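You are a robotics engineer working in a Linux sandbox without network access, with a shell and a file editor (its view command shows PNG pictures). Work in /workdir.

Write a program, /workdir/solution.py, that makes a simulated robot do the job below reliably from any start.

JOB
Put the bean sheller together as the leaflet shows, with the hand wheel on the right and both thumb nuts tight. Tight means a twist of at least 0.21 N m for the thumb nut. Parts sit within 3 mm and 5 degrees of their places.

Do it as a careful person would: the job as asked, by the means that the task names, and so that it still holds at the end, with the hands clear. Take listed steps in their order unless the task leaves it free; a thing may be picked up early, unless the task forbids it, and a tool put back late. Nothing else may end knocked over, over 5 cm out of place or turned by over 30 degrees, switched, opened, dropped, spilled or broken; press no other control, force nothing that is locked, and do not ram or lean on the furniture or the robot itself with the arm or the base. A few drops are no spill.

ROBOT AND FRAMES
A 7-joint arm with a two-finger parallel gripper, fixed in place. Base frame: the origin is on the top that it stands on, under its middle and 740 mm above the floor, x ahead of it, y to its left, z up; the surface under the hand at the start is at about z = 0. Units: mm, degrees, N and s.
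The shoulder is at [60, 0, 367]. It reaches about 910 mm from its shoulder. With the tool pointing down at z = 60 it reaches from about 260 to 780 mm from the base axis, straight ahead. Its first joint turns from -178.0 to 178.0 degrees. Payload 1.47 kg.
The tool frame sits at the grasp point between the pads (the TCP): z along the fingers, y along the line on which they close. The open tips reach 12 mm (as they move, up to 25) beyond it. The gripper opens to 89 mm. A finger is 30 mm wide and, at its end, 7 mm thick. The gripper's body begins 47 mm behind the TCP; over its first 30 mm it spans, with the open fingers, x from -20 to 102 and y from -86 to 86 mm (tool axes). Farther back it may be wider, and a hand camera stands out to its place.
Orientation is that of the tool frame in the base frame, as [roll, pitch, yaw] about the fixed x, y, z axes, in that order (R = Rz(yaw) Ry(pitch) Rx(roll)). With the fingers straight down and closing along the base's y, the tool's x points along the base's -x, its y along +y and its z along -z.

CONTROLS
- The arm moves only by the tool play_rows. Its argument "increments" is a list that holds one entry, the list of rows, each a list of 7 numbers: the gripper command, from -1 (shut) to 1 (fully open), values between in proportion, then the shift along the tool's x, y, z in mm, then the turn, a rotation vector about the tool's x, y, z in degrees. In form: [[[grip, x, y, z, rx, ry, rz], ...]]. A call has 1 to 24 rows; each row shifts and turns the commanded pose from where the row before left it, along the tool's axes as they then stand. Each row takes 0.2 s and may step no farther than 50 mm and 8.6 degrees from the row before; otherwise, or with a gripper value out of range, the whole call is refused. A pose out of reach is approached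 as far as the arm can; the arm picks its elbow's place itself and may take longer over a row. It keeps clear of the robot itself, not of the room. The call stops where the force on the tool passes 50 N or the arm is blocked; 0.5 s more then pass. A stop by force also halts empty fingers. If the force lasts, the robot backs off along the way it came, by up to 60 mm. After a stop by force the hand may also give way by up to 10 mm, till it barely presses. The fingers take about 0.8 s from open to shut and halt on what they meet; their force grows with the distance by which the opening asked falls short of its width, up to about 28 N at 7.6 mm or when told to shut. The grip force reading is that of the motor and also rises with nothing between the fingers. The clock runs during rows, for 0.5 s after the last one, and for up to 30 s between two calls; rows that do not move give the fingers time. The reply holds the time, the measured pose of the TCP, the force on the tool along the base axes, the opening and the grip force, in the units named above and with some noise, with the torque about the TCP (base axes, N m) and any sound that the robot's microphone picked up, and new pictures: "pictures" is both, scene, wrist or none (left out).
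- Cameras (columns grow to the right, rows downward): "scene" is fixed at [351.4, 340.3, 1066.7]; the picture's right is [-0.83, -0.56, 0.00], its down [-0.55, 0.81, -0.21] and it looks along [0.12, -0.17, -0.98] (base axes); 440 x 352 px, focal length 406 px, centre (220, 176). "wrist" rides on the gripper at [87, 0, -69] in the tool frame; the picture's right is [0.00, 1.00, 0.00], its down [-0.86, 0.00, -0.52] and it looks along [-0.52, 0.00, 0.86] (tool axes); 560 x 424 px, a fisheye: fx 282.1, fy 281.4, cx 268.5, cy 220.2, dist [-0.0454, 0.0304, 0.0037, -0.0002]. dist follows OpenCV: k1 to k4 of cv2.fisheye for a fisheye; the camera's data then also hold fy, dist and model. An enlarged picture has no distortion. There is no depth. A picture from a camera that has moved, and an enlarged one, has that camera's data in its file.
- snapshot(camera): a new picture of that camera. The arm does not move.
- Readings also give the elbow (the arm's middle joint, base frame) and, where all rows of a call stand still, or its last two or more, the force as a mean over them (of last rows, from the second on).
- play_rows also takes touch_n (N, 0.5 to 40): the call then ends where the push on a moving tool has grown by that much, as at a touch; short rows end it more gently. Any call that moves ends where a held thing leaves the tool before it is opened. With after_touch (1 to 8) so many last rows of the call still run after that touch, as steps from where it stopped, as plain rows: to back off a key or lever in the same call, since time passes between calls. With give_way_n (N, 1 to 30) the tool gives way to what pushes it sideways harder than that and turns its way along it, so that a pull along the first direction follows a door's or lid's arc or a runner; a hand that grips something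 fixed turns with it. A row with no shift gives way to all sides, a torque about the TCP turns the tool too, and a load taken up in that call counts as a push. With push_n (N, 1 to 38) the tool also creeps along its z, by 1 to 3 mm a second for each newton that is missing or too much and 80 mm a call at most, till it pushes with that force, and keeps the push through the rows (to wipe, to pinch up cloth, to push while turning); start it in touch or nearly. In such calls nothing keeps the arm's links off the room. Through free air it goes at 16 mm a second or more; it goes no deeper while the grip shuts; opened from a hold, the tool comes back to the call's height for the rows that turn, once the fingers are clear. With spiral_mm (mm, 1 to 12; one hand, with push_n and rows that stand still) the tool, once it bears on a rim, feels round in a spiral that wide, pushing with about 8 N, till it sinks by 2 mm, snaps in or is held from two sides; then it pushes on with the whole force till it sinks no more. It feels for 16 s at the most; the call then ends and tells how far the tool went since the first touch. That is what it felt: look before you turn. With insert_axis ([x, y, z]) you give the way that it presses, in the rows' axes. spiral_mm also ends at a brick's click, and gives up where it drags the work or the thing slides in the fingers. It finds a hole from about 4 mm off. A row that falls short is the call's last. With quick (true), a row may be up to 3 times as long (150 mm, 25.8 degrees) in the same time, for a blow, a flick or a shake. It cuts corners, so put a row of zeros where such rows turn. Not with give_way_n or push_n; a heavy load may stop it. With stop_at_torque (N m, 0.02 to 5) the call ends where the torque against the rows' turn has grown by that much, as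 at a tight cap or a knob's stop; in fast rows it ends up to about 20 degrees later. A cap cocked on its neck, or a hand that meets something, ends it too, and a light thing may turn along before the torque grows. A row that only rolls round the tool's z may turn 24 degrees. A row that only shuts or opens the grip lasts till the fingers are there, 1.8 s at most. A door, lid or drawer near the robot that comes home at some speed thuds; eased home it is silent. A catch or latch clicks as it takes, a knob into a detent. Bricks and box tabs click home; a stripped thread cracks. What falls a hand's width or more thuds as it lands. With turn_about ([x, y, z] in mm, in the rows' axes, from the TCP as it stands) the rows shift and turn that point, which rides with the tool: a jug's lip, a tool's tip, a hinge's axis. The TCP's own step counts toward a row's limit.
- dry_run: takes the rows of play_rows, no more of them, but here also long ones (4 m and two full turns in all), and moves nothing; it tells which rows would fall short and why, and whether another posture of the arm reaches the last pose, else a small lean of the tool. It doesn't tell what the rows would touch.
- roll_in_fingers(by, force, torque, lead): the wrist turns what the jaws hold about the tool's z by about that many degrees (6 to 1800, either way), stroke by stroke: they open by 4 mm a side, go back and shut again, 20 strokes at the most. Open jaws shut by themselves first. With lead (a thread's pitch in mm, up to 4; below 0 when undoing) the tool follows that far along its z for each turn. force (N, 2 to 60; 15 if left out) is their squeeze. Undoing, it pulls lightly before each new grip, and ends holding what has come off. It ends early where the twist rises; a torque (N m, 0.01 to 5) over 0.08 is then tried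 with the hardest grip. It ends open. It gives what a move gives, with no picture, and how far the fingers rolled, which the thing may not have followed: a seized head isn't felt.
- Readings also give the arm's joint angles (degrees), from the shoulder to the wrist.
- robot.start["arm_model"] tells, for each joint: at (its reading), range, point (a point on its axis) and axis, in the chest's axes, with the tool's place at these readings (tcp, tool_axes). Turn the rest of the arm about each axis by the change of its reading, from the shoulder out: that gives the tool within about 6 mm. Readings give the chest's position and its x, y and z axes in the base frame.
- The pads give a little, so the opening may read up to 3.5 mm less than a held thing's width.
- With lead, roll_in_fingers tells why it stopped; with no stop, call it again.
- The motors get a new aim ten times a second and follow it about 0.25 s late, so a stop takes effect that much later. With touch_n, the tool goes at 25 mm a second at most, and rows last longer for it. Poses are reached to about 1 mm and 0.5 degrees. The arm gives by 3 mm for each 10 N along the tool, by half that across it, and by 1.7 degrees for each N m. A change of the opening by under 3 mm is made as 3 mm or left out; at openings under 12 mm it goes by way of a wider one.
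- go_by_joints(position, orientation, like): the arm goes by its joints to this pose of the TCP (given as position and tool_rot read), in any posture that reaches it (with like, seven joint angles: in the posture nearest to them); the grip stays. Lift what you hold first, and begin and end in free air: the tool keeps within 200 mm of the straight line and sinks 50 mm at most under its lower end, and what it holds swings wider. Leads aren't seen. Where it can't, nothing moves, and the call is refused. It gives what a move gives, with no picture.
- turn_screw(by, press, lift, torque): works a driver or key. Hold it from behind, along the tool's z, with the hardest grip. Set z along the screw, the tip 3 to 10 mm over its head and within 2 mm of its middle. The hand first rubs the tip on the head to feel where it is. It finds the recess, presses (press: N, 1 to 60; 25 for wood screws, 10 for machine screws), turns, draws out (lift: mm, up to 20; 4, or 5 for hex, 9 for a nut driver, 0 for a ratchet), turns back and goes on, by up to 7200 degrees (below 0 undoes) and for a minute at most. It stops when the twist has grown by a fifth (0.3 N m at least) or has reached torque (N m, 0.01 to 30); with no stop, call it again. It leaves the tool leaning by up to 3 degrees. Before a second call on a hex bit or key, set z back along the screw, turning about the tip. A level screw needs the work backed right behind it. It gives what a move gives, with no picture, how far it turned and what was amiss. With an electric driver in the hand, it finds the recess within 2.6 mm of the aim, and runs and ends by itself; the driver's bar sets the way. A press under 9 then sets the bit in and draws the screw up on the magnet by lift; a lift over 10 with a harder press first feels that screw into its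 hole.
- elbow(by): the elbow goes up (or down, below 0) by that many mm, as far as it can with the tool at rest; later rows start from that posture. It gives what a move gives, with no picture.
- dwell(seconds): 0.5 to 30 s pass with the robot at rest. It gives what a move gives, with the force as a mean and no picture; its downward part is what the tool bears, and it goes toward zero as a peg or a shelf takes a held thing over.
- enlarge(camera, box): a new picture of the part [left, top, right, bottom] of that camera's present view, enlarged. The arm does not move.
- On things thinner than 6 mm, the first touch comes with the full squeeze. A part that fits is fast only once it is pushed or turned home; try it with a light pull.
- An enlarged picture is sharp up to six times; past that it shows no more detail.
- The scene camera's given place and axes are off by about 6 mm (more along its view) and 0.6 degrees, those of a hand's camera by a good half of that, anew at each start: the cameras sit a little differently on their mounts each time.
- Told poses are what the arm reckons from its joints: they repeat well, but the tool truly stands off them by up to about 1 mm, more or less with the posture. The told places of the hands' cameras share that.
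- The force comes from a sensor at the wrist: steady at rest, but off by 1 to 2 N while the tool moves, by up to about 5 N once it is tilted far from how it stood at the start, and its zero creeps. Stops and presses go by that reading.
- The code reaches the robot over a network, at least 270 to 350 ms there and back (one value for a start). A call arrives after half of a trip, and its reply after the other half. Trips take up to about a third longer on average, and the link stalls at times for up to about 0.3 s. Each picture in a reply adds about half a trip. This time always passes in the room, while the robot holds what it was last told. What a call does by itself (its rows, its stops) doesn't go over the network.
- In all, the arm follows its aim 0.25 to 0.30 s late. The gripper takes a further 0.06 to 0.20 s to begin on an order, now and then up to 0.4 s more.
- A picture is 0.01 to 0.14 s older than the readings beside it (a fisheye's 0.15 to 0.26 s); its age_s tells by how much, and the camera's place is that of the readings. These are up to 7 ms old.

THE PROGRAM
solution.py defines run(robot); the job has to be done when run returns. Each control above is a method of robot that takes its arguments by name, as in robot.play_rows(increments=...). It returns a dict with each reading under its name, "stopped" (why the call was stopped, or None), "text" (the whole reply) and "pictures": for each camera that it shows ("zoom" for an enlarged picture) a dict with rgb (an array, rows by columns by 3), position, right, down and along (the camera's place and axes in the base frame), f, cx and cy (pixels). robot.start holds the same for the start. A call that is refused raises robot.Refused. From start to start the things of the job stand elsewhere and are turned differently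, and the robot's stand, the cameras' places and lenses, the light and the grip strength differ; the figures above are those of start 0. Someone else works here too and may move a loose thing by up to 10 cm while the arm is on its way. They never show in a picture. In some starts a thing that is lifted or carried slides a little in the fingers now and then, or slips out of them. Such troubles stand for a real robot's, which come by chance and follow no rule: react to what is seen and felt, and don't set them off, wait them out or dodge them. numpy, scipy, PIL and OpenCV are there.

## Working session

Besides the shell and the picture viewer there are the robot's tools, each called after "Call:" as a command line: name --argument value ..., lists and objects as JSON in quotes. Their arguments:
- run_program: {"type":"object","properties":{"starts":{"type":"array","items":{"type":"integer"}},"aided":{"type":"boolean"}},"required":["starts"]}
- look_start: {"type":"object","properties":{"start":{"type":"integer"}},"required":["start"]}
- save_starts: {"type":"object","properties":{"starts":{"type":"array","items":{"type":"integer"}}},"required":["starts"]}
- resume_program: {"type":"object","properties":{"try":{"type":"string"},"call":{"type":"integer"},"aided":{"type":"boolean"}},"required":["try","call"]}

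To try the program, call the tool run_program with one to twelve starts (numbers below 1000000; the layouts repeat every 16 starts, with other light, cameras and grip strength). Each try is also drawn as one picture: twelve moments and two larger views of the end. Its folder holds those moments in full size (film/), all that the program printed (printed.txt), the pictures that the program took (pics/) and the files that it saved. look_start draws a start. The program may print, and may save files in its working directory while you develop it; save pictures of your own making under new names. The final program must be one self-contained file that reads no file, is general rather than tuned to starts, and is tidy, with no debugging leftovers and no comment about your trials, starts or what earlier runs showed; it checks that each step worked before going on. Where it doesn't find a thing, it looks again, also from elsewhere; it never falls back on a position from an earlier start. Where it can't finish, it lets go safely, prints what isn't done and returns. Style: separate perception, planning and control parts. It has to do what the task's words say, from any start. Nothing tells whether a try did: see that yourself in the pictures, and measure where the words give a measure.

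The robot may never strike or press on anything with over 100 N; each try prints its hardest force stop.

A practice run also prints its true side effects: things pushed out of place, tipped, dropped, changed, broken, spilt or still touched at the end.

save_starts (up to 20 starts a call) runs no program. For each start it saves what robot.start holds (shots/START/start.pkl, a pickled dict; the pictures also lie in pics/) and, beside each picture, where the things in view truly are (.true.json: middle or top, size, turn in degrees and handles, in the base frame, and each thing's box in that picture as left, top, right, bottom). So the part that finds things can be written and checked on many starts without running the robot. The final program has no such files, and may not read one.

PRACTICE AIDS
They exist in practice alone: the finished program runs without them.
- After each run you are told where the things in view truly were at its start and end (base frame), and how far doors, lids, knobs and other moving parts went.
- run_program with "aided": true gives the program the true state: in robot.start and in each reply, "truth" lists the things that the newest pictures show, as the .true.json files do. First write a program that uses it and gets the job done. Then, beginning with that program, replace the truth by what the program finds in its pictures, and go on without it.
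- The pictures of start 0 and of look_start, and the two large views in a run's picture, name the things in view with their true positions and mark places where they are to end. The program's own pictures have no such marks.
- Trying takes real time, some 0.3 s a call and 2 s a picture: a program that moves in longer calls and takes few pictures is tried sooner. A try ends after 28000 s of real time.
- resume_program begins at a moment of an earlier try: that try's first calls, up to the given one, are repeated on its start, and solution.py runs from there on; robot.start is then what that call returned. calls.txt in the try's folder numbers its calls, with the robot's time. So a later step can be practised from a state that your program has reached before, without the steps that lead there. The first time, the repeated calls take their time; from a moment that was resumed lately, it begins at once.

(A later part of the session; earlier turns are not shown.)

```bash
cd /workdir && cat src/24_chart.py src/40_kin.py
```

```text
# --------------------------------------------------------------------------
# Perception: colours, and a chart of the table from many pictures
# --------------------------------------------------------------------------

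WOOD, GREEN, BRASS, BROWN, BLACK, PALE, OTHER, UNSEEN = range(8)
LABELS = {"green": GREEN, "brass": BRASS, "brown": BROWN, "black": BLACK,
          "grey": PALE, "cream": PALE, "white": PALE, "steel": PALE}


def hues(rgb):
    """Red and blue against green, in logarithms, which shade does not change and a colour cast only shifts."""
    logs = np.log(rgb + 6.0)
    return logs[..., [0, 2]] - logs[..., [1]]


class Palette:
    """Sorts pixels into the job's materials by how their hue differs from the table's."""
    HUES = [(WOOD, (0, 0)), (GREEN, (-0.68, 0.12)), (BROWN, (0.13, -0.08)), (PALE, (-0.14, 0.25)),
            (BRASS, (0.13, -0.48)), (BRASS, (-0.33, -0.62)), (BRASS, (0.25, -1.2))]  # brass mirrors green and itself
    SCALE = np.array([1, 0.45])

    def __init__(self, views):
        ring = np.vstack([circle(SHOULDER * X, radius) for radius in range(220, 420, 8)])
        ring = ring[ring[:, 0] > 100]
        seen = [hues(view.sample(pixels[view.shows(pixels, 10)][None]))[0]
                for view in views if view.shows(pixels := view.project(ring), 10).any()]
        seen = np.vstack(seen)
        alike = np.linalg.norm((seen[::7, None] - seen) * self.SCALE, axis=2) < 0.03
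        self.table = np.median(seen[alike[alike.sum(1).argmax()]], axis=0)

    def labels(self, view):
        hue = (hues(view.smooth) - self.table) * self.SCALE
        wood = hue[np.linalg.norm(hue, axis=-1) < 0.07]
        if wood.size > 0.2 * hue.size:
            hue -= np.median(wood, axis=0)
        misses = np.array([np.linalg.norm(hue - self.SCALE * own, axis=-1) for _, own in self.HUES])
        labels = np.array([label for label, _ in self.HUES], np.uint8)[misses.argmin(0)]
        labels[misses.min(0) > 0.3] = OTHER
        light = view.smooth.mean(-1)
        usual = np.percentile(light[labels == WOOD] if (labels == WOOD).mean() > 0.05 else light, 60)
        labels[(labels == PALE) & (light < 0.47 * usual)] = BLACK
        labels[(labels == WOOD) & (light < 0.25 * usual)] = BLACK
        glare = (labels == PALE) & (view.smooth[..., 0] > 232) & (hue[..., 1] < 0.085)
        fringe = (labels == PALE) & grown(labels == GREEN, 2)
        labels[glare | fringe | view.outside | grown(silhouette(view.hidden_by + ROBOT_BASE, view), 4)] = UNSEEN
        return labels


def grown(mask, pixels):
    return cv2.dilate(mask.astype(np.uint8), np.ones((2 * pixels + 1,) * 2)) > 0


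def silhouette(bodies, camera, label=None):
    """The pixels that (shape, pose) pairs cover, or only their pieces of one material."""
    mask = np.zeros(camera.size[::-1], np.uint8)
    for shape, place in bodies:
        for piece, colour in zip(shape.pieces if camera.fisheye is None else shape.wires, shape.colours):
            points = carry(place, piece)
            points = points[carry(inverse(camera.camera), points)[:, 2] > 5]
            if len(points) > 2 and label in (None, LABELS[colour]):
                pixels = np.clip(camera.project(points), -5000, 5000)
                cv2.fillConvexPoly(mask, cv2.convexHull(np.round(pixels * 8).astype(np.int32)), 1, shift=3)
    return mask > 0


def strike_out(labels, view, bodies):
    """Take the pixels that known (shape, pose) pairs account for out of a picture's labels."""
    for shape, place in bodies:
        margin = int(2 * view.pixels_per_mm(place[:3, 3])) + 3
        for label in {LABELS[colour] for colour in shape.colours}:
            covered = grown(silhouette([(shape, place)], view, label), margin)
            labels[covered & ((labels == label) | (shape is LEAFLET.shape))] = UNSEEN


def best_match(evidence, inside, rim):
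    """Where a mask has most evidence inside it and least on a rim round it: the contrast and the mask's corner."""
    ring = grown(inside, rim) & ~inside
    template = (inside / inside.sum() - ring / ring.sum()).astype(np.float32)
    _, contrast, _, corner = cv2.minMaxLoc(cv2.matchTemplate(evidence.astype(np.float32), template, cv2.TM_CCORR))
    return contrast, np.array(corner)


def agreement(thing, views, labels):
    """The share of a thing's silhouette that has its colour in the views, less that share just outside."""
    own, counts = LABELS[thing.kind.colour], np.zeros((2, 2))
    for view, image in zip(views, labels):
        inside = silhouette([thing.body], view, own)
        ring = grown(inside, int(2 * view.pixels_per_mm(thing.middle)) + 2) & ~inside
        counts += [[(image[zone] == own).sum(), (image[zone] != UNSEEN).sum()] for zone in (inside, ring)]
    inside, outside = counts[:, 0] / np.maximum(counts[:, 1], 1)
    return inside - outside


class Evidence:
    """Where a view shows a kind's colour, at a size at which its silhouettes are quickly matched."""
    RIM, BORDER = 4, 30

    def __init__(self, kind, view, labels, middle):
        self.shape, self.own = kind.shape, LABELS[kind.colour]
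        self.camera = view.resized(32 / (kind.shape.radius * view.pixels_per_mm(middle)))
        shares = np.where(labels == UNSEEN, 0.4, labels == self.own).astype(np.float32)
        self.shares = np.pad(cv2.resize(shares, tuple(self.camera.size), interpolation=cv2.INTER_AREA),
                             self.BORDER, constant_values=0.4)

    def match(self, place):
        """The best contrast of a pose's silhouette anywhere in the picture, and the ray through its middle there."""
        mask, pixel = silhouette([(self.shape, place)], self.camera, self.own), self.camera.project(carry(place, self.shape.middle))
        if not mask.any():
            return 0.0, self.camera.rays(pixel)
        left, top, width, height = cv2.boundingRect(mask.astype(np.uint8))
        contrast, corner = best_match(self.shares, np.pad(mask[top:top + height, left:left + width], self.RIM), self.RIM)
        return contrast, self.camera.rays(pixel + corner + self.RIM - self.BORDER - (left, top))


def shifted_to_suit(kind, place, evidences):
    """A pose moved to where its silhouettes suit the views, keeping its height if there is but one; and its contrast."""
    middle = carry(place, kind.shape.middle)
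    contrasts, rays = zip(*(evidence.match(place) for evidence in evidences))
    across = [np.eye(3) - np.outer(ray, ray) for ray in rays] + [1e-5 * np.diag(Z)]
    points = [evidence.camera.camera[:3, 3] for evidence in evidences] + [middle]
    crossing = np.linalg.solve(sum(across), sum(matrix @ point for matrix, point in zip(across, points)))
    apart = max(np.linalg.norm(matrix @ (crossing - point)) for matrix, point in zip(across, points))
    return np.mean(contrasts) - 0.5 * apart / kind.shape.radius, pose(crossing - middle) @ place


def likely_places(kind, poses, evidences, yaw_step, count):
    """Turn poses about the vertical and shift them to suit the views' colours; the best few that differ."""
    matches = [shifted_to_suit(kind, kind.turned(place, Z, yaw), evidences)
               for place in poses for yaw in range(0, 360, yaw_step)]
    chosen = []
    for contrast, place in sorted(matches, key=lambda match: -match[0]):
        if contrast > 0.15 and len(chosen) < count and all(kind.angle_apart(place, other) > 30 for other in chosen):
            chosen.append(place)
    return chosen


def tumbled_places(kind, spot, evidences):
    """The likeliest poses for a part that lies anyhow near a spot."""
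    for stride, yaw_step, count in ((3, 45, 1), (1, 20, 8)):
        poses = [pose(spot) @ attitude @ pose(-kind.shape.middle) for attitude in kind.tumbled[::stride]]
        places = likely_places(kind, poses, evidences, yaw_step, count)
        spot = carry(places[0], kind.shape.middle) if places else spot
    for place in places:
        best, place = shifted_to_suit(kind, place, evidences)
        for step, axis, way in itertools.product((7, 4, 2), (Z, X, Y), (-1, 1)):
            contrast, turned = shifted_to_suit(kind, kind.turned(place, axis, way * step), evidences)
            if contrast > best + 0.003:
                best, place = contrast, turned
        yield place


class Chart:
    """The table as a grid of cells, with what each wide picture shows on and over them."""
    CELL = 4.0
    TALLEST = 280

    def __init__(self, views, palette):
        self.views, self.palette, self.known = views, palette, []
        self.labels = [palette.labels(view) for view in views]
        xs, ys = np.meshgrid(np.arange(-500, 1100, self.CELL), np.arange(-1000, 1000, self.CELL))
        self.cells = np.stack([xs, ys, 0 * xs], -1)
        self.sights, self.layers = self._sights(self.cells), []
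        self.bare = (self._read(self.labels, self.sights) == WOOD).any(0)
        self.edges = self._table_edges()
        self.on_table = self._within(self.cells, 8)
        self.walls = [edge for edge in self.edges if self._is_wall(*edge)]
        for view, labels in zip(views, self.labels):
            self._strike_out_walls(labels, view)
        self.add_layers(self.on_table, (10, 22, 36, 55))

    def add_layers(self, area, levels):
        """Have things looked for at these heights over an area of cells."""
        self.layers += [(level, area, self._sights(self.cells[area] + level * Z)) for level in levels]

    def _within(self, points, margin):
        return np.all([points @ normal > offset + margin for normal, offset in self.edges], axis=0)

    def _is_wall(self, normal, offset):
        """Whether an edge is far from the robot's side of the table, and more than the limit of sight."""
        beyond = self._within(self.cells, -40) & (self.cells @ normal < offset - 10)
        seen = self._read(self.labels, [sight[beyond] for sight in self.sights])
        return offset < -350 and (seen == PALE).any(0).sum() > 0.3 * beyond.sum()

    def _strike_out_walls(self, labels, view):
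        rows, columns = np.nonzero(labels == PALE)
        beyond = ~self._within(view.on_level(np.c_[columns, rows], 0), 8)
        labels[rows[beyond], columns[beyond]] = UNSEEN

    def _sights(self, points):
        """For each view, the index of each point's pixel; that of the dark corner for points that it shows badly."""
        sights = []
        for view in self.views:
            pixels, way = np.round(view.project(points)).astype(np.int32), points - view.camera[:3, 3]
            shown = view.shows(pixels) & (np.linalg.norm(way[..., :2], axis=-1) < -2 * way[..., 2])
            sights.append(np.where(shown, pixels[..., 1] * view.size[0] + pixels[..., 0], 0).astype(np.int32))
        return sights

    @staticmethod
    def _read(images, sights):
        return np.array([image.ravel()[sight] for image, sight in zip(images, sights)])

    def _table_edges(self):
        """The sides of the rectangle round the bare table, each as (inward normal, offset)."""
        wood = cv2.morphologyEx(self.bare.astype(np.uint8), cv2.MORPH_OPEN, np.ones((5, 5)))
        _, patches, sizes, _ = cv2.connectedComponentsWithStats(wood)
        points = self.cells[patches == 1 + sizes[1:, cv2.CC_STAT_AREA].argmax()]
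        angle = cv2.minAreaRect(points[:, :2].astype(np.float32))[2]
        normals = [turn(Z, angle + quarter)[:3, 0] for quarter in (0, 90, 180, 270)]
        return [(normal, (points @ normal).min()) for normal in normals]

    def claim(self, bodies):
        """Put the pixels of recognised (shape, pose) pairs down to them, so that they count for nothing else."""
        self.known += bodies
        for view, labels in zip(self.views, self.labels):
            strike_out(labels, view, bodies)

    def _unclaimed(self, view):
        labels = self.palette.labels(view)
        self._strike_out_walls(labels, view)
        strike_out(labels, view, self.known)
        return labels

    def _best(self, kind, fits, views, labels):
        """The thing for the fit that edges, colours and what it rests on bear out best; None if none convinces."""
        def merit(fit):
            thing, skin = Thing(kind, fit.place), carry(fit.place, kind.shape.skin)
            gap = min([skin[:, 2].min()] + [shape.distance(carry(inverse(place), skin)).min() for shape, place in self.known])
            return (fit.support + agreement(thing, views, labels) + agreement(thing, self.views, self.labels)
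                    - np.clip(0.08 * (abs(gap) - 2), 0, 0.25))

        merits = [merit(fit) if fit.support > 0.35 else 0 for fit in fits]
        return Thing(kind, fits[np.argmax(merits)].place) if max(merits, default=0) > 1.3 else None

    def standing(self, kind, spot, view, riders):
        """The thing of this kind that a close view shows upright near a spot, or None.

        `riders` gives the (shape, pose) pairs that are built into it, for a pose of the thing.
        """
        labels, fits = self._unclaimed(view), []
        evidence = Evidence(kind, view, labels, spot)
        for upright in [kind.lying(kind.resting[0]), *kind.cradled]:
            for place in likely_places(kind, [shift(*spot[:2]) @ upright], [evidence], 10, 3):
                place = search(kind.shape, place, view, self.known + riders(place), 8, 8)
                fits.append(refine(kind.shape, place, [view], self.known + riders(place), ON_TABLE))
        return self._best(kind, fits, [view], [labels])

    def fallen(self, kind, spot, views):
        """The part of this kind that several close views show in any attitude near a spot, or None."""
        labels = [self._unclaimed(view) for view in views]
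        evidences = [Evidence(kind, view, image, spot) for view, image in zip(views, labels)]
        fits = [refine(kind.shape, place, views, self.known, Leeway((6, 6, 6), (15, 15, 15)), (3, 2, 1.4, 1, 0.7, 0.4))
                for place in tumbled_places(kind, spot, evidences)]
        return self._best(kind, fits, views, labels)

    def spots(self, kind):
        """Patches of cells where the pictures agree on this kind's colour, with their size against its own."""
        length, width, _ = kind.shape.high - kind.shape.low
        found = []
        for level, area, sights in self.layers:
            seen, agreed = self._read(self.labels, sights), np.zeros(area.shape, np.uint8)
            votes = (seen == LABELS[kind.colour]).sum(0)
            agreed[area] = (votes >= 2) & (votes >= 0.6 * (seen != UNSEEN).sum(0))
            agreed = cv2.morphologyEx(agreed, cv2.MORPH_OPEN, np.ones((2, 2)))
            count, patches = cv2.connectedComponents(cv2.morphologyEx(agreed, cv2.MORPH_CLOSE, np.ones((3, 3))))
            found += [self.cells[patches == number] + level * Z for number in range(1, count)]
        sized = [(cells, len(cells) * self.CELL ** 2 / (length * width)) for cells in found]
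        return [(cells, size) for cells, size in sized if 0.1 < size < 6]

    def leaflets(self):
        """The leaflets that stand along the table's edges, found from the patches of table that they hide."""
        known = self.on_table & (self._read(self.labels, self.sights) != UNSEEN).any(0)
        evidence, half, found = np.where(self.bare, 0, np.where(known, 1, 0.4)), 64, []
        nearby = self.cells[:2 * half + 1, :2 * half + 1] - self.cells[half, half]

        def footprint(points):
            return (np.abs(points[..., :2]) < LEAFLET.shape.high[:2]).all(-1)

        def match(normal, offset, skew):
            facing, strip = turn(Z, heading(normal) + 90 + skew), evidence * (self.cells @ normal - offset < 320)
            contrast, (column, row) = best_match(np.pad(strip, half, constant_values=0.4),
                                                 footprint(nearby @ facing[:3, :3]), 3)
            return contrast, pose(self.cells[row, column]) @ facing

        for _ in range(3):
            contrast, place = max((match(*edge, skew) for edge in self.edges for skew in range(-12, 13, 2)),
                                  key=lambda entry: entry[0])
            if contrast < 0.5:
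                break
            evidence[footprint(carry(inverse(place), self.cells))] = 0
            found.append(Thing(LEAFLET, refine(LEAFLET.shape, place, self.views, (), Leeway((8, 8, 0.3), (0.1, 0.1, 2))).place))
        return found

    def clutter(self):
        """Blocks, as (shape, pose) pairs, that stand for all on the table that is not claimed."""
        seen = self._read(self.labels, self.sights)
        claimed = [grown(silhouette(self.known, view), 4) for view in self.views]
        hidden = (seen != WOOD) & (seen != UNSEEN) & ~self._read(claimed, self.sights)
        taken = (hidden.sum(0) >= 2) & ~self.bare & self.on_table
        feet = self.cells[cv2.morphologyEx(taken.astype(np.uint8), cv2.MORPH_OPEN, np.ones((3, 3))) > 0]
        levels = np.arange(20, self.TALLEST + 1, 20)
        clear = (self._read(self.labels, self._sights(feet[:, None] + levels[:, None] * Z)) == WOOD).any(0)
        heights = np.where(clear.any(1), levels[clear.argmax(1)], self.TALLEST)
        tiles, tile_of = np.unique(feet // 32, axis=0, return_inverse=True)
        blocks = []
        for members in (tile_of.ravel() == tile for tile in range(len(tiles))):
            low, high = feet[members].min(0) - self.CELL, feet[members].max(0) + self.CELL
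            corners = box((low[0], high[0]), (low[1], high[1]), (0, heights[members].max()))
            blocks.append((Shape([("grey", corners)]), np.eye(4)))
        return blocks


# --------------------------------------------------------------------------
# Planning: the arm's kinematics
# --------------------------------------------------------------------------

SHOULDER = np.array([60.0, 0, 367])
JOINT_POINTS = SHOULDER + np.array([(0, 0, 0), (0, 0, 0), (0, 0, 293), (52.5, 0, 293), (-25, 0, 635.5),
                                    (-25, 0, 635.5), (-101, 0, 732.5)])
JOINT_AXES = np.array([Z, Y, Z, Y, Z, Y, Z])
JOINT_LOW = np.array([-165, -110, -165, 4, -168, -88, -166])
JOINT_HIGH = np.array([165, 112, 165, 179, 168, 168, 166])
ARM_BALLS = [(3, (52.5, 0, 293), 75), (4, (-25, 0, 380), 60), (4, (-25, 0, 470), 55), (5, (-25, 0, 560), 70),
             (5, (-25, 0, 635.5), 80), (6, (-101, 0, 635.5), 65)]
TOOL_AT_ZERO = pose(SHOULDER + (-101, 0, 882.3), np.diag([-1.0, -1, 1]))
POINTING_DOWN = pose(rotation=np.diag([-1.0, 1, -1]))
CAMERA_ON_TOOL = pose((87, 0, -68.5), unit(np.array([Y, (-0.855, 0, -0.5185), (-0.5185, 0, 0.855)])).T)


def forward(joints):
    """The tool's pose for seven joint angles, and the centres of the balls that stand for the arm."""
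    links = [np.eye(4)]
    for point, axis, angle in zip(JOINT_POINTS, JOINT_AXES, joints):
        links.append(links[-1] @ pose(point) @ turn(axis, angle) @ pose(-point))
    balls = [carry(links[link], SHOULDER + point) for link, point, _ in ARM_BALLS]
    return links[-1] @ TOOL_AT_ZERO, np.array(balls)


def postures(tool):
    """Joint angles that reach a pose, one set for each of many angles of the last joint."""
    tool_x, tool_y, along = tool[:3, :3].T
    on_axis = tool[:3, 3] - 246.8 * along
    outward = on_axis - SHOULDER
    in_plane = np.arctan2(-(outward @ tool_y), outward @ tool_x)
    last = np.tile(in_plane + np.radians(np.arange(-180, 180, 1.5)), 2)
    branch = np.repeat([1, -1], len(last) // 2)[:, None]
    offset = np.cos(last)[:, None] * tool_x - np.sin(last)[:, None] * tool_y
    sixth_axis = np.cross(offset, along)
    to_wrist = outward - 76 * offset
    span = np.linalg.norm(to_wrist, axis=1)
    upper, lower = np.hypot(293, 52.5), np.hypot(342.5, 77.5)
    with np.errstate(invalid="ignore"):
        fourth = (np.arccos((span ** 2 - upper ** 2 - lower ** 2) / (2 * upper * lower))
                  + np.arctan2(52.5, 293) + np.arctan2(77.5, 342.5))
        cos4, sin4 = np.cos(fourth)[:, None], np.sin(fourth)[:, None]
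        across, ahead = 52.5 * cos4 - 293 * sin4 - 77.5, 52.5 * sin4 + 293 * cos4 + 342.5
        flat = to_wrist - sixth_axis * np.einsum("ij,ij->i", to_wrist, sixth_axis)[:, None]
        share = ahead / np.linalg.norm(flat, axis=1, keepdims=True)
        fifth_axis = unit(flat) * share + np.cross(sixth_axis, unit(flat)) * branch * np.sqrt(1 - share ** 2)
    forearm_x = (to_wrist - fifth_axis * ahead) / across
    fourth_axis = np.cross(fifth_axis, forearm_x)
    third_axis = fifth_axis * cos4 - forearm_x * sin4

    def swing(start, end, axis):
        return np.arctan2((np.cross(start, end) * axis).sum(-1), (start * end).sum(-1))

    lean = np.where((np.cross(Z, third_axis) * fourth_axis).sum(1) >= 0, 1, -1)
    second_axis = unit(np.cross(Z, third_axis)) * lean[:, None]
    joints = wrap(np.degrees(np.stack([
        swing(Y, second_axis, Z), swing(Z, third_axis, second_axis), swing(second_axis, fourth_axis, third_axis),
        fourth, swing(fourth_axis, sixth_axis, fifth_axis), swing(fifth_axis, along, sixth_axis), last], 1)))
    return joints[((joints >= JOINT_LOW) & (joints <= JOINT_HIGH)).all(1)]


def awkwardness(joints):
    """How far postures are from the plain one: elbow up, wrist unturned, joints off their limits."""
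    joints = np.atleast_2d(joints)
    room = np.minimum(joints - JOINT_LOW, JOINT_HIGH - joints)
    return ((joints[:, 2] / 25) ** 2 + np.minimum((joints[:, 4] / 45) ** 2, 5)
            + (np.maximum(1 - room / 12, 0) ** 2).sum(1) + 0.3 * (joints[:, 6] / 150) ** 2)


def posture(tool, near=None):
    """The best joint angles for a pose, or those nearest to given ones; None if out of reach."""
    options = postures(tool)
    if not len(options):
        return None
    cost = awkwardness(options) if near is None else ((options - near) ** 2).sum(1)
    return options[cost.argmin()]


def posture_change(start, end):
    """The largest turn of a link between two postures; an upright upper arm has its two turns in common."""
    change, lean = end - start, np.radians(start[1] + end[1]) / 2
    return np.abs([change[0] + change[2] * np.cos(lean), change[1], change[2] * np.sin(lean), *change[3:]]).max()
```

```bash
cd /workdir && cat src/42_plan.py
```

```text
# --------------------------------------------------------------------------
# Planning: free room, grips and routes
# --------------------------------------------------------------------------

TRAVEL_HEIGHT = 138.0
TALLEST_PART = 73.0
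LIFT = 12.0
STEEPEST = 62.0
INSPECT_HEIGHT, LOOK_HEIGHT, SWEEP_HEIGHT = 215.0, 330.0, 400.0
PRESS_OPENING = 13.5
NUT_OPENING = 35.0
NUT_TIPS = 7.0  # mm of the finger tips over the foot of a tight nut
BALL_RADII = np.array([radius for _, _, radius in ARM_BALLS], float)
TUCKED = posture(shift(400, 0, 400) @ turn(Z, 180) @ POINTING_DOWN)


@lru_cache(maxsize=None)
def hand_points(opening):
    fingers = finger_pieces(opening)
    return np.vstack([surface_points(fingers[0::3] + fingers[1::3], 5),
                      surface_points(fingers[2::3] + [HAND_BODY], 7), surface_points(HAND_FITTINGS, 14)])


class Room:
    """Tells how much room the robot has to spare, beyond a margin round each thing, less `grace`."""
    AMPLE = 25.0

    def __init__(self, world, without=None, grace=0.0):
        margins = {FRAME: 1.0, REST: 2.0, LEAFLET: 4.0}
        solids = [(*thing.body, margins.get(thing.kind, 3.0)) for thing in world.things if thing is not without]
        solids += [(*body, 1.0) for body in world.built_bodies(without)] + [(*body, 6.0) for body in world.clutter]
        solids += [(*body, 2.0) for body in ROBOT_BASE]
        self.solids = [(shape, inverse(place), margin - grace) for shape, place, margin in solids]
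        self.middles = np.array([carry(place, shape.middle) for shape, place, _ in solids])
        self.radii = np.array([shape.radius + margin for shape, _, margin in solids])
        self.walls = [(normal, offset + 15 - grace) for normal, offset in world.walls]

    def spare(self, points, radii=0.0):
        radii = np.broadcast_to(radii, len(points))
        least = min([self.AMPLE] + [(points @ normal - radii).min() - offset for normal, offset in self.walls])
        nearest = np.clip(self.middles, points.min(0), points.max(0))
        close = np.linalg.norm(nearest - self.middles, axis=1) - self.radii - radii.max() < self.AMPLE
        for shape, to_shape, margin in itertools.compress(self.solids, close):
            if shape is ARM_BASE and radii.any():
                continue
            local = carry(to_shape, points)
            near = np.maximum(shape.low - local, local - shape.high).max(1) - radii - margin < least
            if near.any():
                least = min(least, (shape.distance(local[near]) - radii[near]).min() - margin)
        return least

    def for_hand(self, tool, opening):
        points = carry(tool, hand_points(round(opening)))
        return self.spare(points) if points[:, 2].min() > 1.5 else -1.0

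    def for_load(self, tool, load):
        return self.spare(carry(tool @ load.place, load.kind.shape.skin)) if load else self.AMPLE

    def for_arm(self, joints):
        return self.spare(forward(joints)[1], BALL_RADII)

    def plainest(self, options):
        """The least awkward of these postures that leaves the arm room, or None."""
        ranked = options[awkwardness(options).argsort()]
        return next((joints for joints in ranked[:60:3] if self.for_arm(joints) > 5), None)


def lowest_point(tool, opening, load=None):
    hand = carry(tool, hand_points(round(opening)))[:, 2].min()
    return min(hand, load.kind.shape.lowest(tool @ load.place)) if load else hand


def raised(tool, opening, load=None):
    """The pose straight over or under this one at which the hand and its load are free to travel."""
    return shift(z=TRAVEL_HEIGHT - lowest_point(tool, opening, load)) @ tool


def tilt(tool):
    return angle_between(tool[:3, 2], -Z)


def between(start, end, step=15.0):
    count = int(np.linalg.norm(end[:3, 3] - start[:3, 3]) / step) + 1
    return [blend(start, end, i / count) for i in range(count + 1)]


@dataclass
class Station:
    """A pose for the tool among the things, and the pose and posture above from which it gets there."""
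    tool: np.ndarray
    hover: np.ndarray
    joints: np.ndarray
    spare: float
    cost: float

    @property
    def near(self):
        """The pose on the way down from which on the hand may meet a loose thing."""
        return blend(self.tool, self.hover, min(TALLEST_PART / (self.hover - self.tool)[2, 3], 1))


def station(room, tool, hover, opening, low=None):
    """The station for a straight way between hover and tool, or None if that is blocked or out of reach."""
    spare = room.AMPLE
    for place in between(tool, hover):
        spare = min(spare, room.for_hand(place, opening))
        if spare <= 0:
            return None
    low = room.plainest(postures(tool)) if low is None else low
    high = None if low is None else posture(hover, low)
    if high is None or posture_change(low, high) > 60:
        return None
    spare = min(spare, room.for_arm(low), room.for_arm(high))
    cost = (tilt(tool) / 25) ** 2 + awkwardness([low, high]).max() + 4 * (1 - min(spare / 15, 1)) ** 2
    return Station(tool, hover, high, spare, cost) if spare > 0 else None


def table_station(room, place, load):
    """The station at which a part is picked up from this place, or put down there."""
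    tool = place @ inverse(load.place)
    if tilt(tool) > STEEPEST:
        return None
    rise = max(TRAVEL_HEIGHT - lowest_point(tool, load.grip.width, load), 40)
    found = station(room, tool, tool @ shift(z=rise / tool[2, 2]), load.grip.opening)
    if found and all(room.for_load(step, load) > -1.5 for step in between(shift(z=LIFT) @ tool, found.hover)):
        return found
    return None


def seat_station(room, place, load, seat):
    """The station at which a held part goes straight down to where it is let go."""
    tool = shift(z=seat.release) @ place @ inverse(load.place)
    hover = raised(tool, load.grip.opening, load)
    if tilt(tool) > seat.steepest or room.for_load(hover, load) <= 0:
        return None
    return station(room, tool, hover, load.grip.opening)


def deepest_push(room, tool, load):
    """How near to a seated pose the tool may push a part that drags, and so slides back in the fingers."""
    free = (height for height in range(-5, 50) if room.for_hand(shift(z=height) @ tool, load.grip.opening) > 0)
    return next(free, 50)


def press_station(room, place, near):
    """The station at which the finger tips, astride the posts, bear on a seated bearing's flanges."""
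    stations = []
    for lean, flip in itertools.product((0, -8, 8, -16, 16, -30, 30), (90, -90)):
        tips = place @ shift(z=BEARING_HEIGHT) @ turn(X, lean) @ turn(Z, flip) @ POINTING_DOWN
        tool = shift(z=15 * np.sin(np.radians(abs(lean)))) @ tips @ shift(z=-tip_reach(PRESS_OPENING))
        found = station(room, tool, raised(tool, PRESS_OPENING), PRESS_OPENING + 2)
        if found:
            stations.append((found.cost + 0.2 * abs(lean) + 0.004 * np.abs(found.joints - near).max(), found))
    return min(stations, key=lambda entry: entry[0])[1] if stations else None


def plan_strokes(room, place):
    """The station at which the strokes on a thumb nut begin, and how many degrees each may turn."""
    grip = place @ shift(z=NUT_TIPS + tip_reach(NUT_OPENING - 7)) @ POINTING_DOWN
    middle = room.plainest(np.vstack([postures(grip @ turn(Z, yaw)) for yaw in (0, 180)]) * (1, 1, 1, 1, 1, 1, 0))
    if middle is None:
        return None, 0
    stroke = [np.r_[middle[:6], last] for last in range(-130, 131, 10)]
    runs = itertools.groupby(stroke, lambda joints: room.for_hand(forward(joints)[0], NUT_OPENING) > 0)
    for run in sorted((list(run) for free, run in runs if free), key=len, reverse=True):
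        for first, joints in enumerate(run[:-3]):
            tool = forward(joints)[0]
            found = station(room, tool, raised(tool, NUT_OPENING), NUT_OPENING, joints)
            if found:
                return found, 10 * (len(run) - first - 1)
    return None, 0


def free_spots(world, room, thing):
    """Spots in easy reach with room for the part and for the hand above it, the nearer ones first."""
    spots = []
    for radius, bearing in itertools.product(range(280, 601, 30), range(-90, 91, 5)):
        spot = carry(pose(SHOULDER * X) @ turn(Z, bearing), radius * X)
        if all(spot @ normal - offset > 90 for normal, offset in world.table_edges):
            low = room.spare(np.array([spot + 20 * Z]), max(thing.kind.shape.radius, 30) + 20)
            high = room.spare(circle(spot + 110 * Z, 75), 25)
            if min(low, high) > 0:
                way = np.linalg.norm(spot - thing.middle) + np.linalg.norm(spot - world.frame.middle)
                spots.append((0.1 * way - 3 * (low + high) + 0.3 * abs(radius - 400), spot))
    chosen = []
    for _, spot in sorted(spots, key=lambda entry: entry[0]):
        if all(np.linalg.norm(spot - other) > 70 for other in chosen):
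            chosen.append(spot)
    return chosen[:4]


def resting_places(world, room, thing):
    """Sets of poses for a part at free spots: upright ones first, then others with its top towards the robot."""
    kind = thing.kind
    for attitude, spot in itertools.product(kind.resting, free_spots(world, room, thing)):
        facing = heading(SHOULDER - spot) - heading(attitude[:3, 2])
        yaws = (-45, 0, 45) if abs(attitude[2, 2]) < 0.7 else range(0, 360, 45)
        yield [pose(spot) @ turn(Z, facing + yaw) @ kind.lying(attitude) @ same for yaw in yaws for same in kind.alike]


def plan_putting_down(world, tool):
    """The station at which the held part is put on the table, or None if there is no room."""
    room, load = Room(world), world.load
    for gap in (2, 12):
        for goals in resting_places(world, room, Thing(load.kind, tool @ load.place)):
            stations = [found for goal in goals if (found := table_station(room, shift(z=gap) @ goal, load))]
            if stations:
                return min(stations, key=lambda found: found.cost)
    return None


@lru_cache(maxsize=None)
def clears(kind, grip):
    """Whether the hand keeps off the part itself, but for the pads' faces."""
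    return kind.shape.distance(carry(grip.tool, hand_points(round(grip.width + 5)))).min() > 1.0


@dataclass
class Transfer:
    """One pick, and the pose in the frame that the part goes to; None if it is only to be laid down better."""
    thing: Thing
    load: Load
    pick: Station
    place: np.ndarray
    cost: float


def transfer_for(world, room, thing, seat, shunned):
    """The cheapest way to take a part to a seat or, failing that, to where it lies better; or None."""
    kind = thing.kind

    def held_by(grip):
        return Load(kind, inverse(grip.tool), grip)

    @lru_cache(maxsize=None)
    def pick(grip):
        return clears(kind, grip) and table_station(room, thing.place, held_by(grip))

    def cheapest(grips, goals, put, steepest):
        alongs = np.array([grip.tool[:3, 2] for grip in grips]).reshape(-1, 3)
        tilts = np.degrees(np.arccos(np.clip(-alongs @ np.array([thing.place, *goals])[:, 2, :3].T, -1, 1)))
        bounds = np.array([grip.cost for grip in grips])[:, None] + (tilts[:, :1] ** 2 + tilts[:, 1:] ** 2) / 25 ** 2
        options = np.argwhere((tilts[:, :1] < STEEPEST) & (tilts[:, 1:] < steepest))
        puts, best = {}, (np.inf, None, None)
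        for row, column in sorted(options, key=lambda option: bounds[tuple(option)]):
            grip, goal = grips[row], goals[column]
            if bounds[row, column] >= best[0] - 1:
                break
            if pick(grip):
                key = (grip.width, *np.round(goal @ grip.tool, 1).flat)
                puts[key] = puts[key] if key in puts else put(room, goal, held_by(grip))
                if puts[key] and (cost := grip.cost + pick(grip).cost + puts[key].cost) < best[0]:
                    best = cost, grip, goal
        return best

    grips, frame = [grip for grip in kind.grips if grip not in shunned], world.frame.place
    cost, grip, goal = cheapest([grip for grip in grips if grip.fits], [frame @ seat.place @ same for same in kind.alike],
                                partial(seat_station, seat=seat), seat.steepest - 3)
    if grip:
        return Transfer(thing, held_by(grip), pick(grip), inverse(frame) @ goal, cost)
    for goals in resting_places(world, room, thing):
        cost, grip, _ = cheapest(grips, goals, table_station, STEEPEST - 3)
        if grip:
            return Transfer(thing, held_by(grip), pick(grip), None, cost + 20)
    return None


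def plan_transfer(world, seat, tried):
    """The next transfer for a seat, with a part that lies on the frame if there is one; None if there is no way.

    `tried` lists the grips that were used before, each with the middle of its part at the time.
    """
    def shunned(part):
        return [grip for grip, middle in tried if np.linalg.norm(middle - part.middle) < 5]

    parts = world.of_kind(seat.kind)
    on_frame = [part for part in parts if (np.abs(carry(inverse(world.frame.place), part.middle)) < FRAME.shape.high + 25).all()]
    for choice, grace in itertools.product((on_frame, parts), (0.0, 2.5)):
        transfers = [transfer_for(world, Room(world, part, grace), part, seat, shunned(part)) for part in choice]
        if any(transfers):
            return min(filter(None, transfers), key=lambda transfer: transfer.cost)
    return None


def over_table(azimuth, radius, height):
    """The tool pointing down at a place given about the arm's first axis, with the camera to its left."""
    return pose(SHOULDER * X) @ turn(Z, azimuth) @ shift(radius, 0, height) @ turn(Z, 90) @ POINTING_DOWN


def sweep(room, radius, roll, arm):
    """Postures along an arc high over the table, beginning at the end that is nearer to the hand."""
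    tools = [over_table(azimuth, radius, SWEEP_HEIGHT) @ turn(Z, roll) for azimuth in range(-98, 95, 24)]
    arc = [joints for tool in tools if room.for_hand(tool, arm.opening) > 20
           and (joints := posture(tool)) is not None and room.for_arm(joints) > 20]
    return arc[::-1] if heading(arm.tool[:3, 3] - SHOULDER) > 0 else arc


def lookouts(room, target, opening, screens=(), height=LOOK_HEIGHT):
    """Postures from which the hand camera sees a point well, each from another side.

    Those come first from which the (shape, pose) pairs in `screens` hide least of what is round the point.
    """
    def hidden(joints):
        eye = (forward(joints)[0] @ CAMERA_ON_TOOL)[:3, 3]
        rays = unit(circle(target, 12) - eye)
        return round(3 * np.mean(depth_along(screens, eye, rays) < np.linalg.norm(target - eye) - 15))

    way, found = target - SHOULDER, []
    radius = np.clip(np.hypot(*way[:2]), 330, 600)
    bases = [posture(over_table(heading(way) + aside, radius - back, height))
             for back, aside in ((0, 0), (80, 0), (0, 15), (0, -15), (160, 0), (0, 30), (0, -30))]
    for last in (0, 120, -120, 60, -60):
        for joints in (np.r_[base[:6], last] for base in bases if base is not None):
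            tool = forward(joints)[0]
            right, down, along = carry(inverse(tool @ CAMERA_ON_TOOL), target)
            in_view = -0.8 * along < down < 0.1 * along and np.hypot(right, down) < along
            if in_view and min(room.for_hand(tool, opening), room.for_arm(joints)) > 10:
                found.append(joints)
                break
    return sorted(found, key=hidden)


def plan_route(room, start, end, opening, load=None):
    """Postures that lead from one posture to another by straight moves of the joints, or None."""
    def spare(joints):
        tool, balls = forward(joints)
        return min(room.for_hand(tool, opening), room.for_load(tool, load), room.spare(balls, BALL_RADII),
                   lowest_point(tool, opening, load) - TRAVEL_HEIGHT + 16)

    def free(a, b):
        if (*a, *b) not in tested:
            wanted = min(8.0, spare(a) - 1, spare(b) - 1)
            count = int(np.abs((b - a) * (1, 1, 1, 1, 0.5, 0.5, 0.25)).max() / 1.5) + 2
            tested[(*a, *b)] = all(spare(joints) > wanted for joints in np.linspace(a, b, count)[1:-1])
        return tested[(*a, *b)]

    def escapes(joints):
        tool, tucked = forward(joints)[0], np.r_[heading(forward(joints)[0][:3, 3] - SHOULDER), TUCKED[1:6], joints[6]]
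        higher = [(posture(shift(z=rise) @ tool, joints), rise) for rise in (40, 100, 180, 260)]
        ways = [([], 0)] + [([high], rise) for high, rise in higher if high is not None and spare(high) > 0]
        if spare(tucked) > 0:
            ways += [(way + [tucked], cost + 300) for way, cost in ways]
        return ways

    if spare(end) < -3:
        return None
    tested = {}
    pairs = sorted(itertools.product(escapes(start), escapes(end)), key=lambda pair: pair[0][1] + pair[1][1])
    for (out, _), (back, _) in pairs:
        route = [start, *out, *back[::-1], end]
        if all(free(a, b) for a, b in zip(route, route[1:])):
            return [joints for a, b in zip(route, route[1:])
                    for joints in np.linspace(a, b, int(np.abs(b - a)[:4].max() / 50) + 2)[1:]]
    return None
```

```bash
cd /workdir && cat src/50_arm.py src/55_scout.py
```

```text
# --------------------------------------------------------------------------
# Control: the arm, the fingers and the hand camera
# --------------------------------------------------------------------------

class Trouble(Exception):
    """A step did not work."""


class Blocked(Trouble):
    """The arm has no free way to where it should go, and has not moved."""


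class Arm:
    """Moves the robot and keeps its readings; `aim` is the pose that it was last told."""
    FULL_OPENING = 88.8
    GIVE, SIDE_GIVE = 0.3, 0.15  # mm that the arm yields for each newton, along the tool and across it

    def __init__(self, robot):
        self.robot, self.command = robot, 1.0
        self._note(robot.start)
        self.aim, self.zero = self.tool, self.wrench
        self.camera = Camera(robot.start["pictures"]["wrist"])
        self.camera_on_tool = inverse(self.tool) @ self.camera.told

    def _note(self, reply):
        self.tool = pose(reply["position"], Rotation.from_euler("xyz", reply["tool_rot"], degrees=True).as_matrix())
        self.joints = np.array(reply["joint angles"], float)
        self.wrench = np.r_[reply.get("mean force", reply["force"]), reply["moment"]]
        self.opening, self.stopped, self.at_rest = reply["grip_width"], reply["stopped"], False

    def _near(self, target, distance, angle):
        miss = offset_between(target, self.tool, target[:3, 3])
        return np.linalg.norm(miss[:3]) < distance and np.linalg.norm(miss[3:]) < np.radians(angle)

    def _play(self, places, **options):
        """Play one row for each pose. Rows count to a tenth, so each makes up for the rounding before it."""
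        rows, start = [], self.aim
        for place in places:
            change = inverse(self.aim) @ place
            row = np.round(np.r_[change[:3, 3], np.degrees(rotation_vector(change))], 1)
            self.aim = self.aim @ twist(np.r_[row[:3], np.radians(row[3:])])
            rows.append([self.command, *row.tolist()])
        self._note(self.robot.play_rows(increments=[rows], **options))
        if self.stopped and "row's line" in self.stopped:
            way = self.aim[:3, 3] - start[:3, 3]
            self.aim = blend(start, self.aim, (self.tool[:3, 3] - start[:3, 3]) @ way / max(way @ way, 1e-6))
        elif self.stopped:
            self.aim = self.tool
        return not self.stopped

    def line(self, target, step=30.0, **options):
        """Go straight to a pose, in rows no longer than `step`, and tell whether the tool got there."""
        way = offset_between(self.aim, target, self.aim[:3, 3])
        count = int(max(np.linalg.norm(way[:3]) / step, np.degrees(np.linalg.norm(way[3:])) / 6)) + 1
        places = [blend(self.aim, target, (i + 1) / count) for i in range(count)]
        if not all(self._play(places[first:first + 24], **options) for first in range(0, count, 24)):
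            return False
        if not self._near(target, 2.5, 1.5):
            self.settle()
        return self._near(target, 2.5, 1.5)

    def roll(self, degrees, advance=0.0, **options):
        """Turn about the tool's own axis while advancing along it."""
        count = int(abs(degrees) / 20) + 1
        shares = np.arange(1, count + 1) / count
        return self._play([self.aim @ shift(z=advance * share) @ turn(Z, degrees * share) for share in shares], **options)

    def roll_back(self, start):
        """Go back to a pose from which the tool has rolled on, by the way that it came."""
        rolled = (heading((inverse(start) @ self.aim)[:3, 0]) + 30) % 360 - 30
        count = int(abs(rolled) / 22) + 1
        drift = self.aim @ turn(Z, -rolled)
        self._play([drift @ turn(Z, rolled * share) for share in np.linspace(1, 0, count + 1)[1:]] + [start])

    def sink_to(self, target, point, play):
        """Come down the last millimetres to a pose, keeping a point that rides on the tool over its place.

        The joints hold their line best on a way straight down, so misses are worked off on that way, and
        only those beyond `play`, which is given along the fingers' line of closing and across it.
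        """
        axes = turn(Z, heading(target[:3, 1]))[:3, :2]
        self.line(shift(z=max(self.aim[2, 3] - target[2, 3], 5)) @ target, 10)
        self.tare()
        for rounds_left in (2, 1, 0):
            for _ in range(12):
                miss = (carry(target, point) - carry(self.tool, point)) @ axes
                if self.tool[2, 3] < target[2, 3] + 0.6 or self.push[2] > 6:
                    break
                self._play([pose(axes @ np.where(np.abs(miss) > play, 0.8 * miss, 0) - 1.2 * Z) @ self.aim])
            if not rounds_left or (np.abs(miss) < 1.5 * np.array(play)).all():
                return
            self._play([shift(z=5) @ self.aim])

    def push_on(self, step, row, yielding=False):
        """Push `step` mm further down in rows no longer than `row`, if `yielding` with what pushes sideways."""
        aside = np.clip(self.push[:2] * self.SIDE_GIVE, -2, 2) * yielding
        target, count = shift(*aside, -step) @ self.aim, int(np.ceil(step / row))
        self._play([blend(self.aim, target, (i + 1) / count) for i in range(count)])
        return not self.stopped or "left the tool" in self.stopped

    def push_down(self, height, most, slowly_below):
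        """Push down until the tool is as low as `height` or the force reaches `most`."""
        for _ in range(80):
            left = self.tool[2, 3] - height
            step = np.clip(min((most + 3 - self.push[2]) * self.GIVE, left + 1), 1.5, 4)
            row = 0.5 if self.tool[2, 3] < slowly_below else 2
            if left < 0.4 or self.push[2] >= most or not self.push_on(step, row, yielding=True):
                break

    def lever(self, point):
        """How far beside a point, on its level, the upward force on the tool bears."""
        moment = 1000 * self.push[3:] + np.cross(self.tool[:3, 3] - point, self.push[:3])
        return np.cross(Z, moment) / max(self.push[2], 1)

    def ease_off(self):
        """Take back a push, so that the tool stays where it is but no longer presses."""
        self.line(pose(self.tool[:3, 3], self.aim[:3, :3]), 4)

    def feel_down_to(self, height):
        """Go straight down, gently, as far as this height or the first touch."""
        self.line(shift(z=height - self.aim[2, 3]) @ self.aim, 3, touch_n=4)

    def rise_to(self, height):
        return self.line(shift(z=max(height - self.aim[2, 3], 0)) @ self.aim)

    def swing(self, joints):
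        """Go to a posture by the joints, or along the same way by rows if that is refused."""
        target = forward(joints)[0]
        try:
            self._note(self.robot.go_by_joints(
                position=target[:3, 3].tolist(), like=joints.tolist(),
                orientation=Rotation.from_matrix(target[:3, :3]).as_euler("xyz", degrees=True).tolist()))
        except self.robot.Refused:
            way = np.linspace(self.joints, joints, int(np.abs(joints - self.joints).max() / 25) + 2)[1:]
            return all(self.line(forward(step)[0]) for step in way)
        self.aim = self.tool if self.stopped else target
        if not self._near(target, 3, 2):
            self.settle()
        return self._near(target, 3, 2)

    def settle(self):
        """Let the arm come to rest."""
        if not self.at_rest:
            self._note(self.robot.dwell(seconds=0.5))
            self.at_rest = True
            if not self._near(self.aim, 0.9, 0.7) and np.linalg.norm(self.push[:3]) < 2.5:
                self.aim = self.tool

    def tare(self, readings=1):
        self.settle()
        wrenches = [self.wrench]
        while len(wrenches) < readings:
            self.at_rest = False
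            self.settle()
            wrenches.append(self.wrench)
        self.zero = np.mean(wrenches, axis=0)

    @property
    def push(self):
        """The force and torque on the tool since it was last tared."""
        return self.wrench - self.zero

    def open_to(self, width):
        self.command = round(float(np.clip(2 * width / self.FULL_OPENING - 1, -1, 1)), 2)
        self._play([self.aim])

    def shut(self):
        self.open_to(0)

    def _view(self, reply, name):
        return View(reply["pictures"][name], self.camera.mount, [(hand_shape(round(self.opening)), self.tool)])

    def look(self):
        self.settle()
        return self._view(self.robot.snapshot(camera="wrist"), "wrist")

    def look_closely(self, points, margin):
        """An enlarged picture of these points and the margin (mm) round them."""
        self.settle()
        camera = self.camera
        camera.told = self.tool @ self.camera_on_tool
        pixels = camera.project(points)
        middle = (pixels.min(0) + pixels.max(0)) / 2
        if not camera.shows(middle, 5):
            return self.look()
        half = np.maximum(np.ptp(pixels, axis=0) / 2 + margin * camera.pixels_per_mm(points.mean(0)), 35)
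        corners = np.r_[np.maximum(middle - half, 0), np.minimum(middle + half, camera.size)]
        return self._view(self.robot.enlarge(camera="wrist", box=corners.astype(int).tolist()), "zoom")


def holds(arm, load):
    return arm.opening > min(load.grip.width - 6, 8)


def check_load(arm, world):
    if world.load and not holds(arm, world.load):
        name, world.load = world.load.kind.name, None
        raise Trouble(f"the {name} slipped out of the fingers")


def travel(arm, world, joints):
    """Go to a posture by a free route."""
    route = plan_route(Room(world), arm.joints, joints, arm.opening, world.load)
    if route is None:
        raise Blocked("the arm has no free way")
    for step in route:
        arrived = arm.swing(step)
        check_load(arm, world)
        if not arrived:
            raise Trouble("the arm did not get where it was sent")


# --------------------------------------------------------------------------
# Control: looking for things and measuring them
# --------------------------------------------------------------------------

class Scout:
    """Takes the pictures that keep the world up to date."""
    KINDS = (GUARD, DRIVE_ROLLER, PRESSURE_ROLLER, REST, BEARING, NUT, CHUTE)
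    SWEEPS = ((380, 0), (500, 0), (420, 180))  # the radius of the hand's arc, and the camera's turn

    def __init__(self, arm, world):
        self.arm, self.world = arm, world
        self.palette, self.calibrated = None, False

    def held(self):
        load = self.world.load
        return [(load.kind.shape, self.arm.tool @ load.place)] if load else []

    def survey(self, seat):
        """Find all things afresh, and look again from elsewhere while a part for the seat is missing."""
        world, untouched = self.world, self.palette is None
        views = self.look_round() if untouched else []
        for radius, roll in self.SWEEPS:
            for joints in sweep(Room(world), radius, roll, self.arm):
                with suppress(Blocked):
                    travel(self.arm, world, joints)
                    views.append(self.look())
            if views and self.identify(views, seat, untouched) and (seat in world.built or world.of_kind(seat.kind)):
                return
        raise Trouble(f"the frame or a {seat.kind.name} is not to be seen")

    def look(self):
        view = self.arm.look()
        view.hidden_by += self.held()
        return view

    def look_round(self):
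        """Learn the table's colour and the walls' places from where the hand starts."""
        self.arm.rise_to(SWEEP_HEIGHT)
        views = []
        for last in (-120, 0, 120):
            self.arm.swing(np.r_[self.arm.joints[:6], last])
            views.append(self.look())
        self.palette = Palette(views)
        self.chart(views)
        return views

    def chart(self, views):
        """Chart the table, taking all on it for clutter but the leaflets and the frame as it was last seen."""
        world = self.world
        for view in views:
            view.mount = self.arm.camera.mount
        chart = Chart(views, self.palette)
        leaflets = chart.leaflets()
        chart.claim([leaflet.body for leaflet in leaflets])
        world.things, world.clutter = world.of_kind(FRAME) + leaflets, chart.clutter()
        world.table_edges, world.walls = chart.edges, chart.walls
        return chart

    def identify(self, views, seat, untouched):
        """Work out what the views show, with a closer look at what is new; False if the frame is not among them."""
        world, earlier = self.world, self.world.things
        chart = self.chart(views)
        frame = self.find(FRAME, chart, [], upright=True)
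        if frame is None:
            return False
        world.things = world.of_kind(LEAFLET) + [frame]
        if not self.calibrated:
            self.calibrate()
            chart = self.chart(views)
        chart.add_layers(np.linalg.norm(chart.cells - frame.middle, axis=-1) < 140, (80, 105, 130))
        chart.claim([frame.body] + world.built_bodies())
        for kind in self.KINDS:
            for thing in earlier:
                if thing.kind is kind and agreement(thing, chart.views, chart.labels) > CONVINCING:
                    world.things.append(thing)
                    chart.claim([thing.body])
        world.clutter = chart.clutter()
        if not untouched and seat not in world.built and world.lacking(seat.kind) > 0:
            self.look_for_arrival(seat, chart)
        for kind in self.KINDS:
            tried = []
            while world.lacking(kind) > 0 and (thing := self.find(kind, chart, tried, untouched or not kind.tumbled)):
                world.things.append(thing)
                chart.claim([thing.body])
        world.clutter = chart.clutter()
        return True

    def look_for_arrival(self, seat, chart):
        """See whether a missing part has fallen into its seat."""
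        with suppress(Blocked):
            fit = self.inspect(seat, seat.place)
            if fit.support > CONVINCING:
                self.world.built[seat] = seat.place
                chart.claim([(seat.kind.shape, fit.place)])

    def find(self, kind, chart, tried, upright):
        """Look closely at the likely spots for a kind of thing until one shows it, noting those that don't."""
        world = self.world
        near = world.frame.middle if world.of_kind(FRAME) else 400 * X
        spots = sorted(chart.spots(kind), key=lambda spot: abs(np.log(spot[1]))
                       + np.linalg.norm(spot[0].mean(0) - near) / 300)
        for cells, _ in spots:
            middle = cells.mean(0)
            if len(tried) < 8 and all(np.linalg.norm(middle - other) > kind.shape.radius + 10 for other in tried):
                if thing := self.examine(kind, chart, cells, upright):
                    return thing
                tried.append(middle)
        return None

    def examine(self, kind, chart, cells, upright):
        """The thing of this kind at a patch of cells, or None. One view may do if it is sure to be `upright`."""
        world, middle, views = self.world, cells.mean(0), []
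        riders = world.riders if kind is FRAME else lambda place: []
        for joints in lookouts(Room(world), middle, self.arm.opening, chart.known)[:3]:
            with suppress(Blocked):
                travel(self.arm, world, joints)
                views.append(self.arm.look_closely(np.vstack([cells, circle(middle, kind.shape.radius)]), 22))
                views[-1].hidden_by += self.held()
                if upright and (thing := chart.standing(kind, middle, views[-1], riders)):
                    return thing
        return chart.fallen(kind, middle, views) if kind.tumbled and len(views) > 1 else None

    def calibrate(self):
        """Find the camera's true seat on the hand, from pictures of the frame."""
        frame, views = self.world.frame, []
        for joints in sorted(lookouts(Room(self.world), frame.middle, self.arm.opening)[:3], key=lambda j: -j[6]):
            travel(self.arm, self.world, joints)
            views.append(self.arm.look_closely(carry(frame.place, FRAME.shape.corners), 16))
        self.arm.camera.mount, frame.place = calibrate(FRAME.shape, frame.place, views)
        self.calibrated = True

    def measure(self, thing):
        """Measure a thing afresh from where the hand is."""
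        shape, others = thing.kind.shape, self.world.bodies(thing) + self.held()
        view = self.arm.look_closely(carry(thing.place, shape.corners), 14)
        fit = refine(shape, search(shape, thing.place, view, others, 9, 6), [view], others, ON_TABLE)
        if fit.support < CONVINCING:
            raise Trouble(f"the {thing.kind.name} is not where it was")
        thing.place = fit.place

    def _fit_load(self, view):
        (shape, guess), = self.held()
        axes, others, best = self.arm.tool[:3, [2, 0, 1]], self.world.bodies(), Fit(guess, 0.26)
        for reach, swing in ((0, 0), (6, 8), (14, 30)):
            start = search(shape, guess, view, others, reach, swing, axes) if reach else guess
            fit = refine(shape, start, [view], others, Leeway((2.5, 2.5, 0.5), (0.7, 0.7, 3), axes))
            best = fit if fit.support > best.support + 0.04 else best
            if best.support > 0.72:
                break
        if best.information is None:
            raise Trouble(f"the {self.world.load.kind.name} has moved in the fingers")
        self.world.load.place = inverse(self.arm.tool) @ best.place

    def measure_load(self):
        """Measure how the held part sits between the pads."""
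        self.arm.settle()
        check_load(self.arm, self.world)
        (shape, guess), = self.held()
        self._fit_load(self.arm.look_closely(carry(guess, shape.corners), 14))

    def align(self):
        """Measure the held part and the frame just under it in one picture, where their errors cancel."""
        self.arm.settle()
        check_load(self.arm, self.world)
        frame, ((shape, guess),) = self.world.frame, self.held()
        corners = carry(guess, shape.corners)
        view = self.arm.look_closely(np.vstack([corners, corners - 14 * Z]), 16)
        self._fit_load(view)
        frame.place = refine(FRAME.shape, frame.place, [view], self.world.bodies(frame) + self.held(),
                             Leeway((1, 1, 0.3), (0.03, 0.03, 0.1))).place

    def inspect(self, seat, place):
        """The best fit for a part that is in a seat, at its pose `place` in the frame, or on its way there."""
        arm, world, shape = self.arm, self.world, seat.kind.shape
        middle = carry(world.frame.place @ place, shape.middle)
        if np.linalg.norm(arm.tool[:3, 3] - middle) > 190 or np.linalg.norm((arm.tool[:3, 3] - middle)[:2]) > 60:
            postures_near = lookouts(Room(world), middle, arm.opening, world.bodies(seat), INSPECT_HEIGHT)
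            if not postures_near:
                raise Blocked("the camera can't get a view of it")
            travel(arm, world, postures_near[0])
        self.measure(world.frame)
        seated, others = world.frame.place @ place, world.bodies(seat)
        corners = carry(seated, shape.corners)
        view = arm.look_closely(np.vstack([corners, corners + seat.entry * Z]), 12)
        fits = [refine(shape, shift(z=height) @ seated, [view], others, Leeway((0.5, 0.5, 2), (1.5, 1.5, 1.5)))
                for height in np.arange(0, seat.entry + 3, 3)]
        return max(fits, key=lambda fit: fit.support)
```

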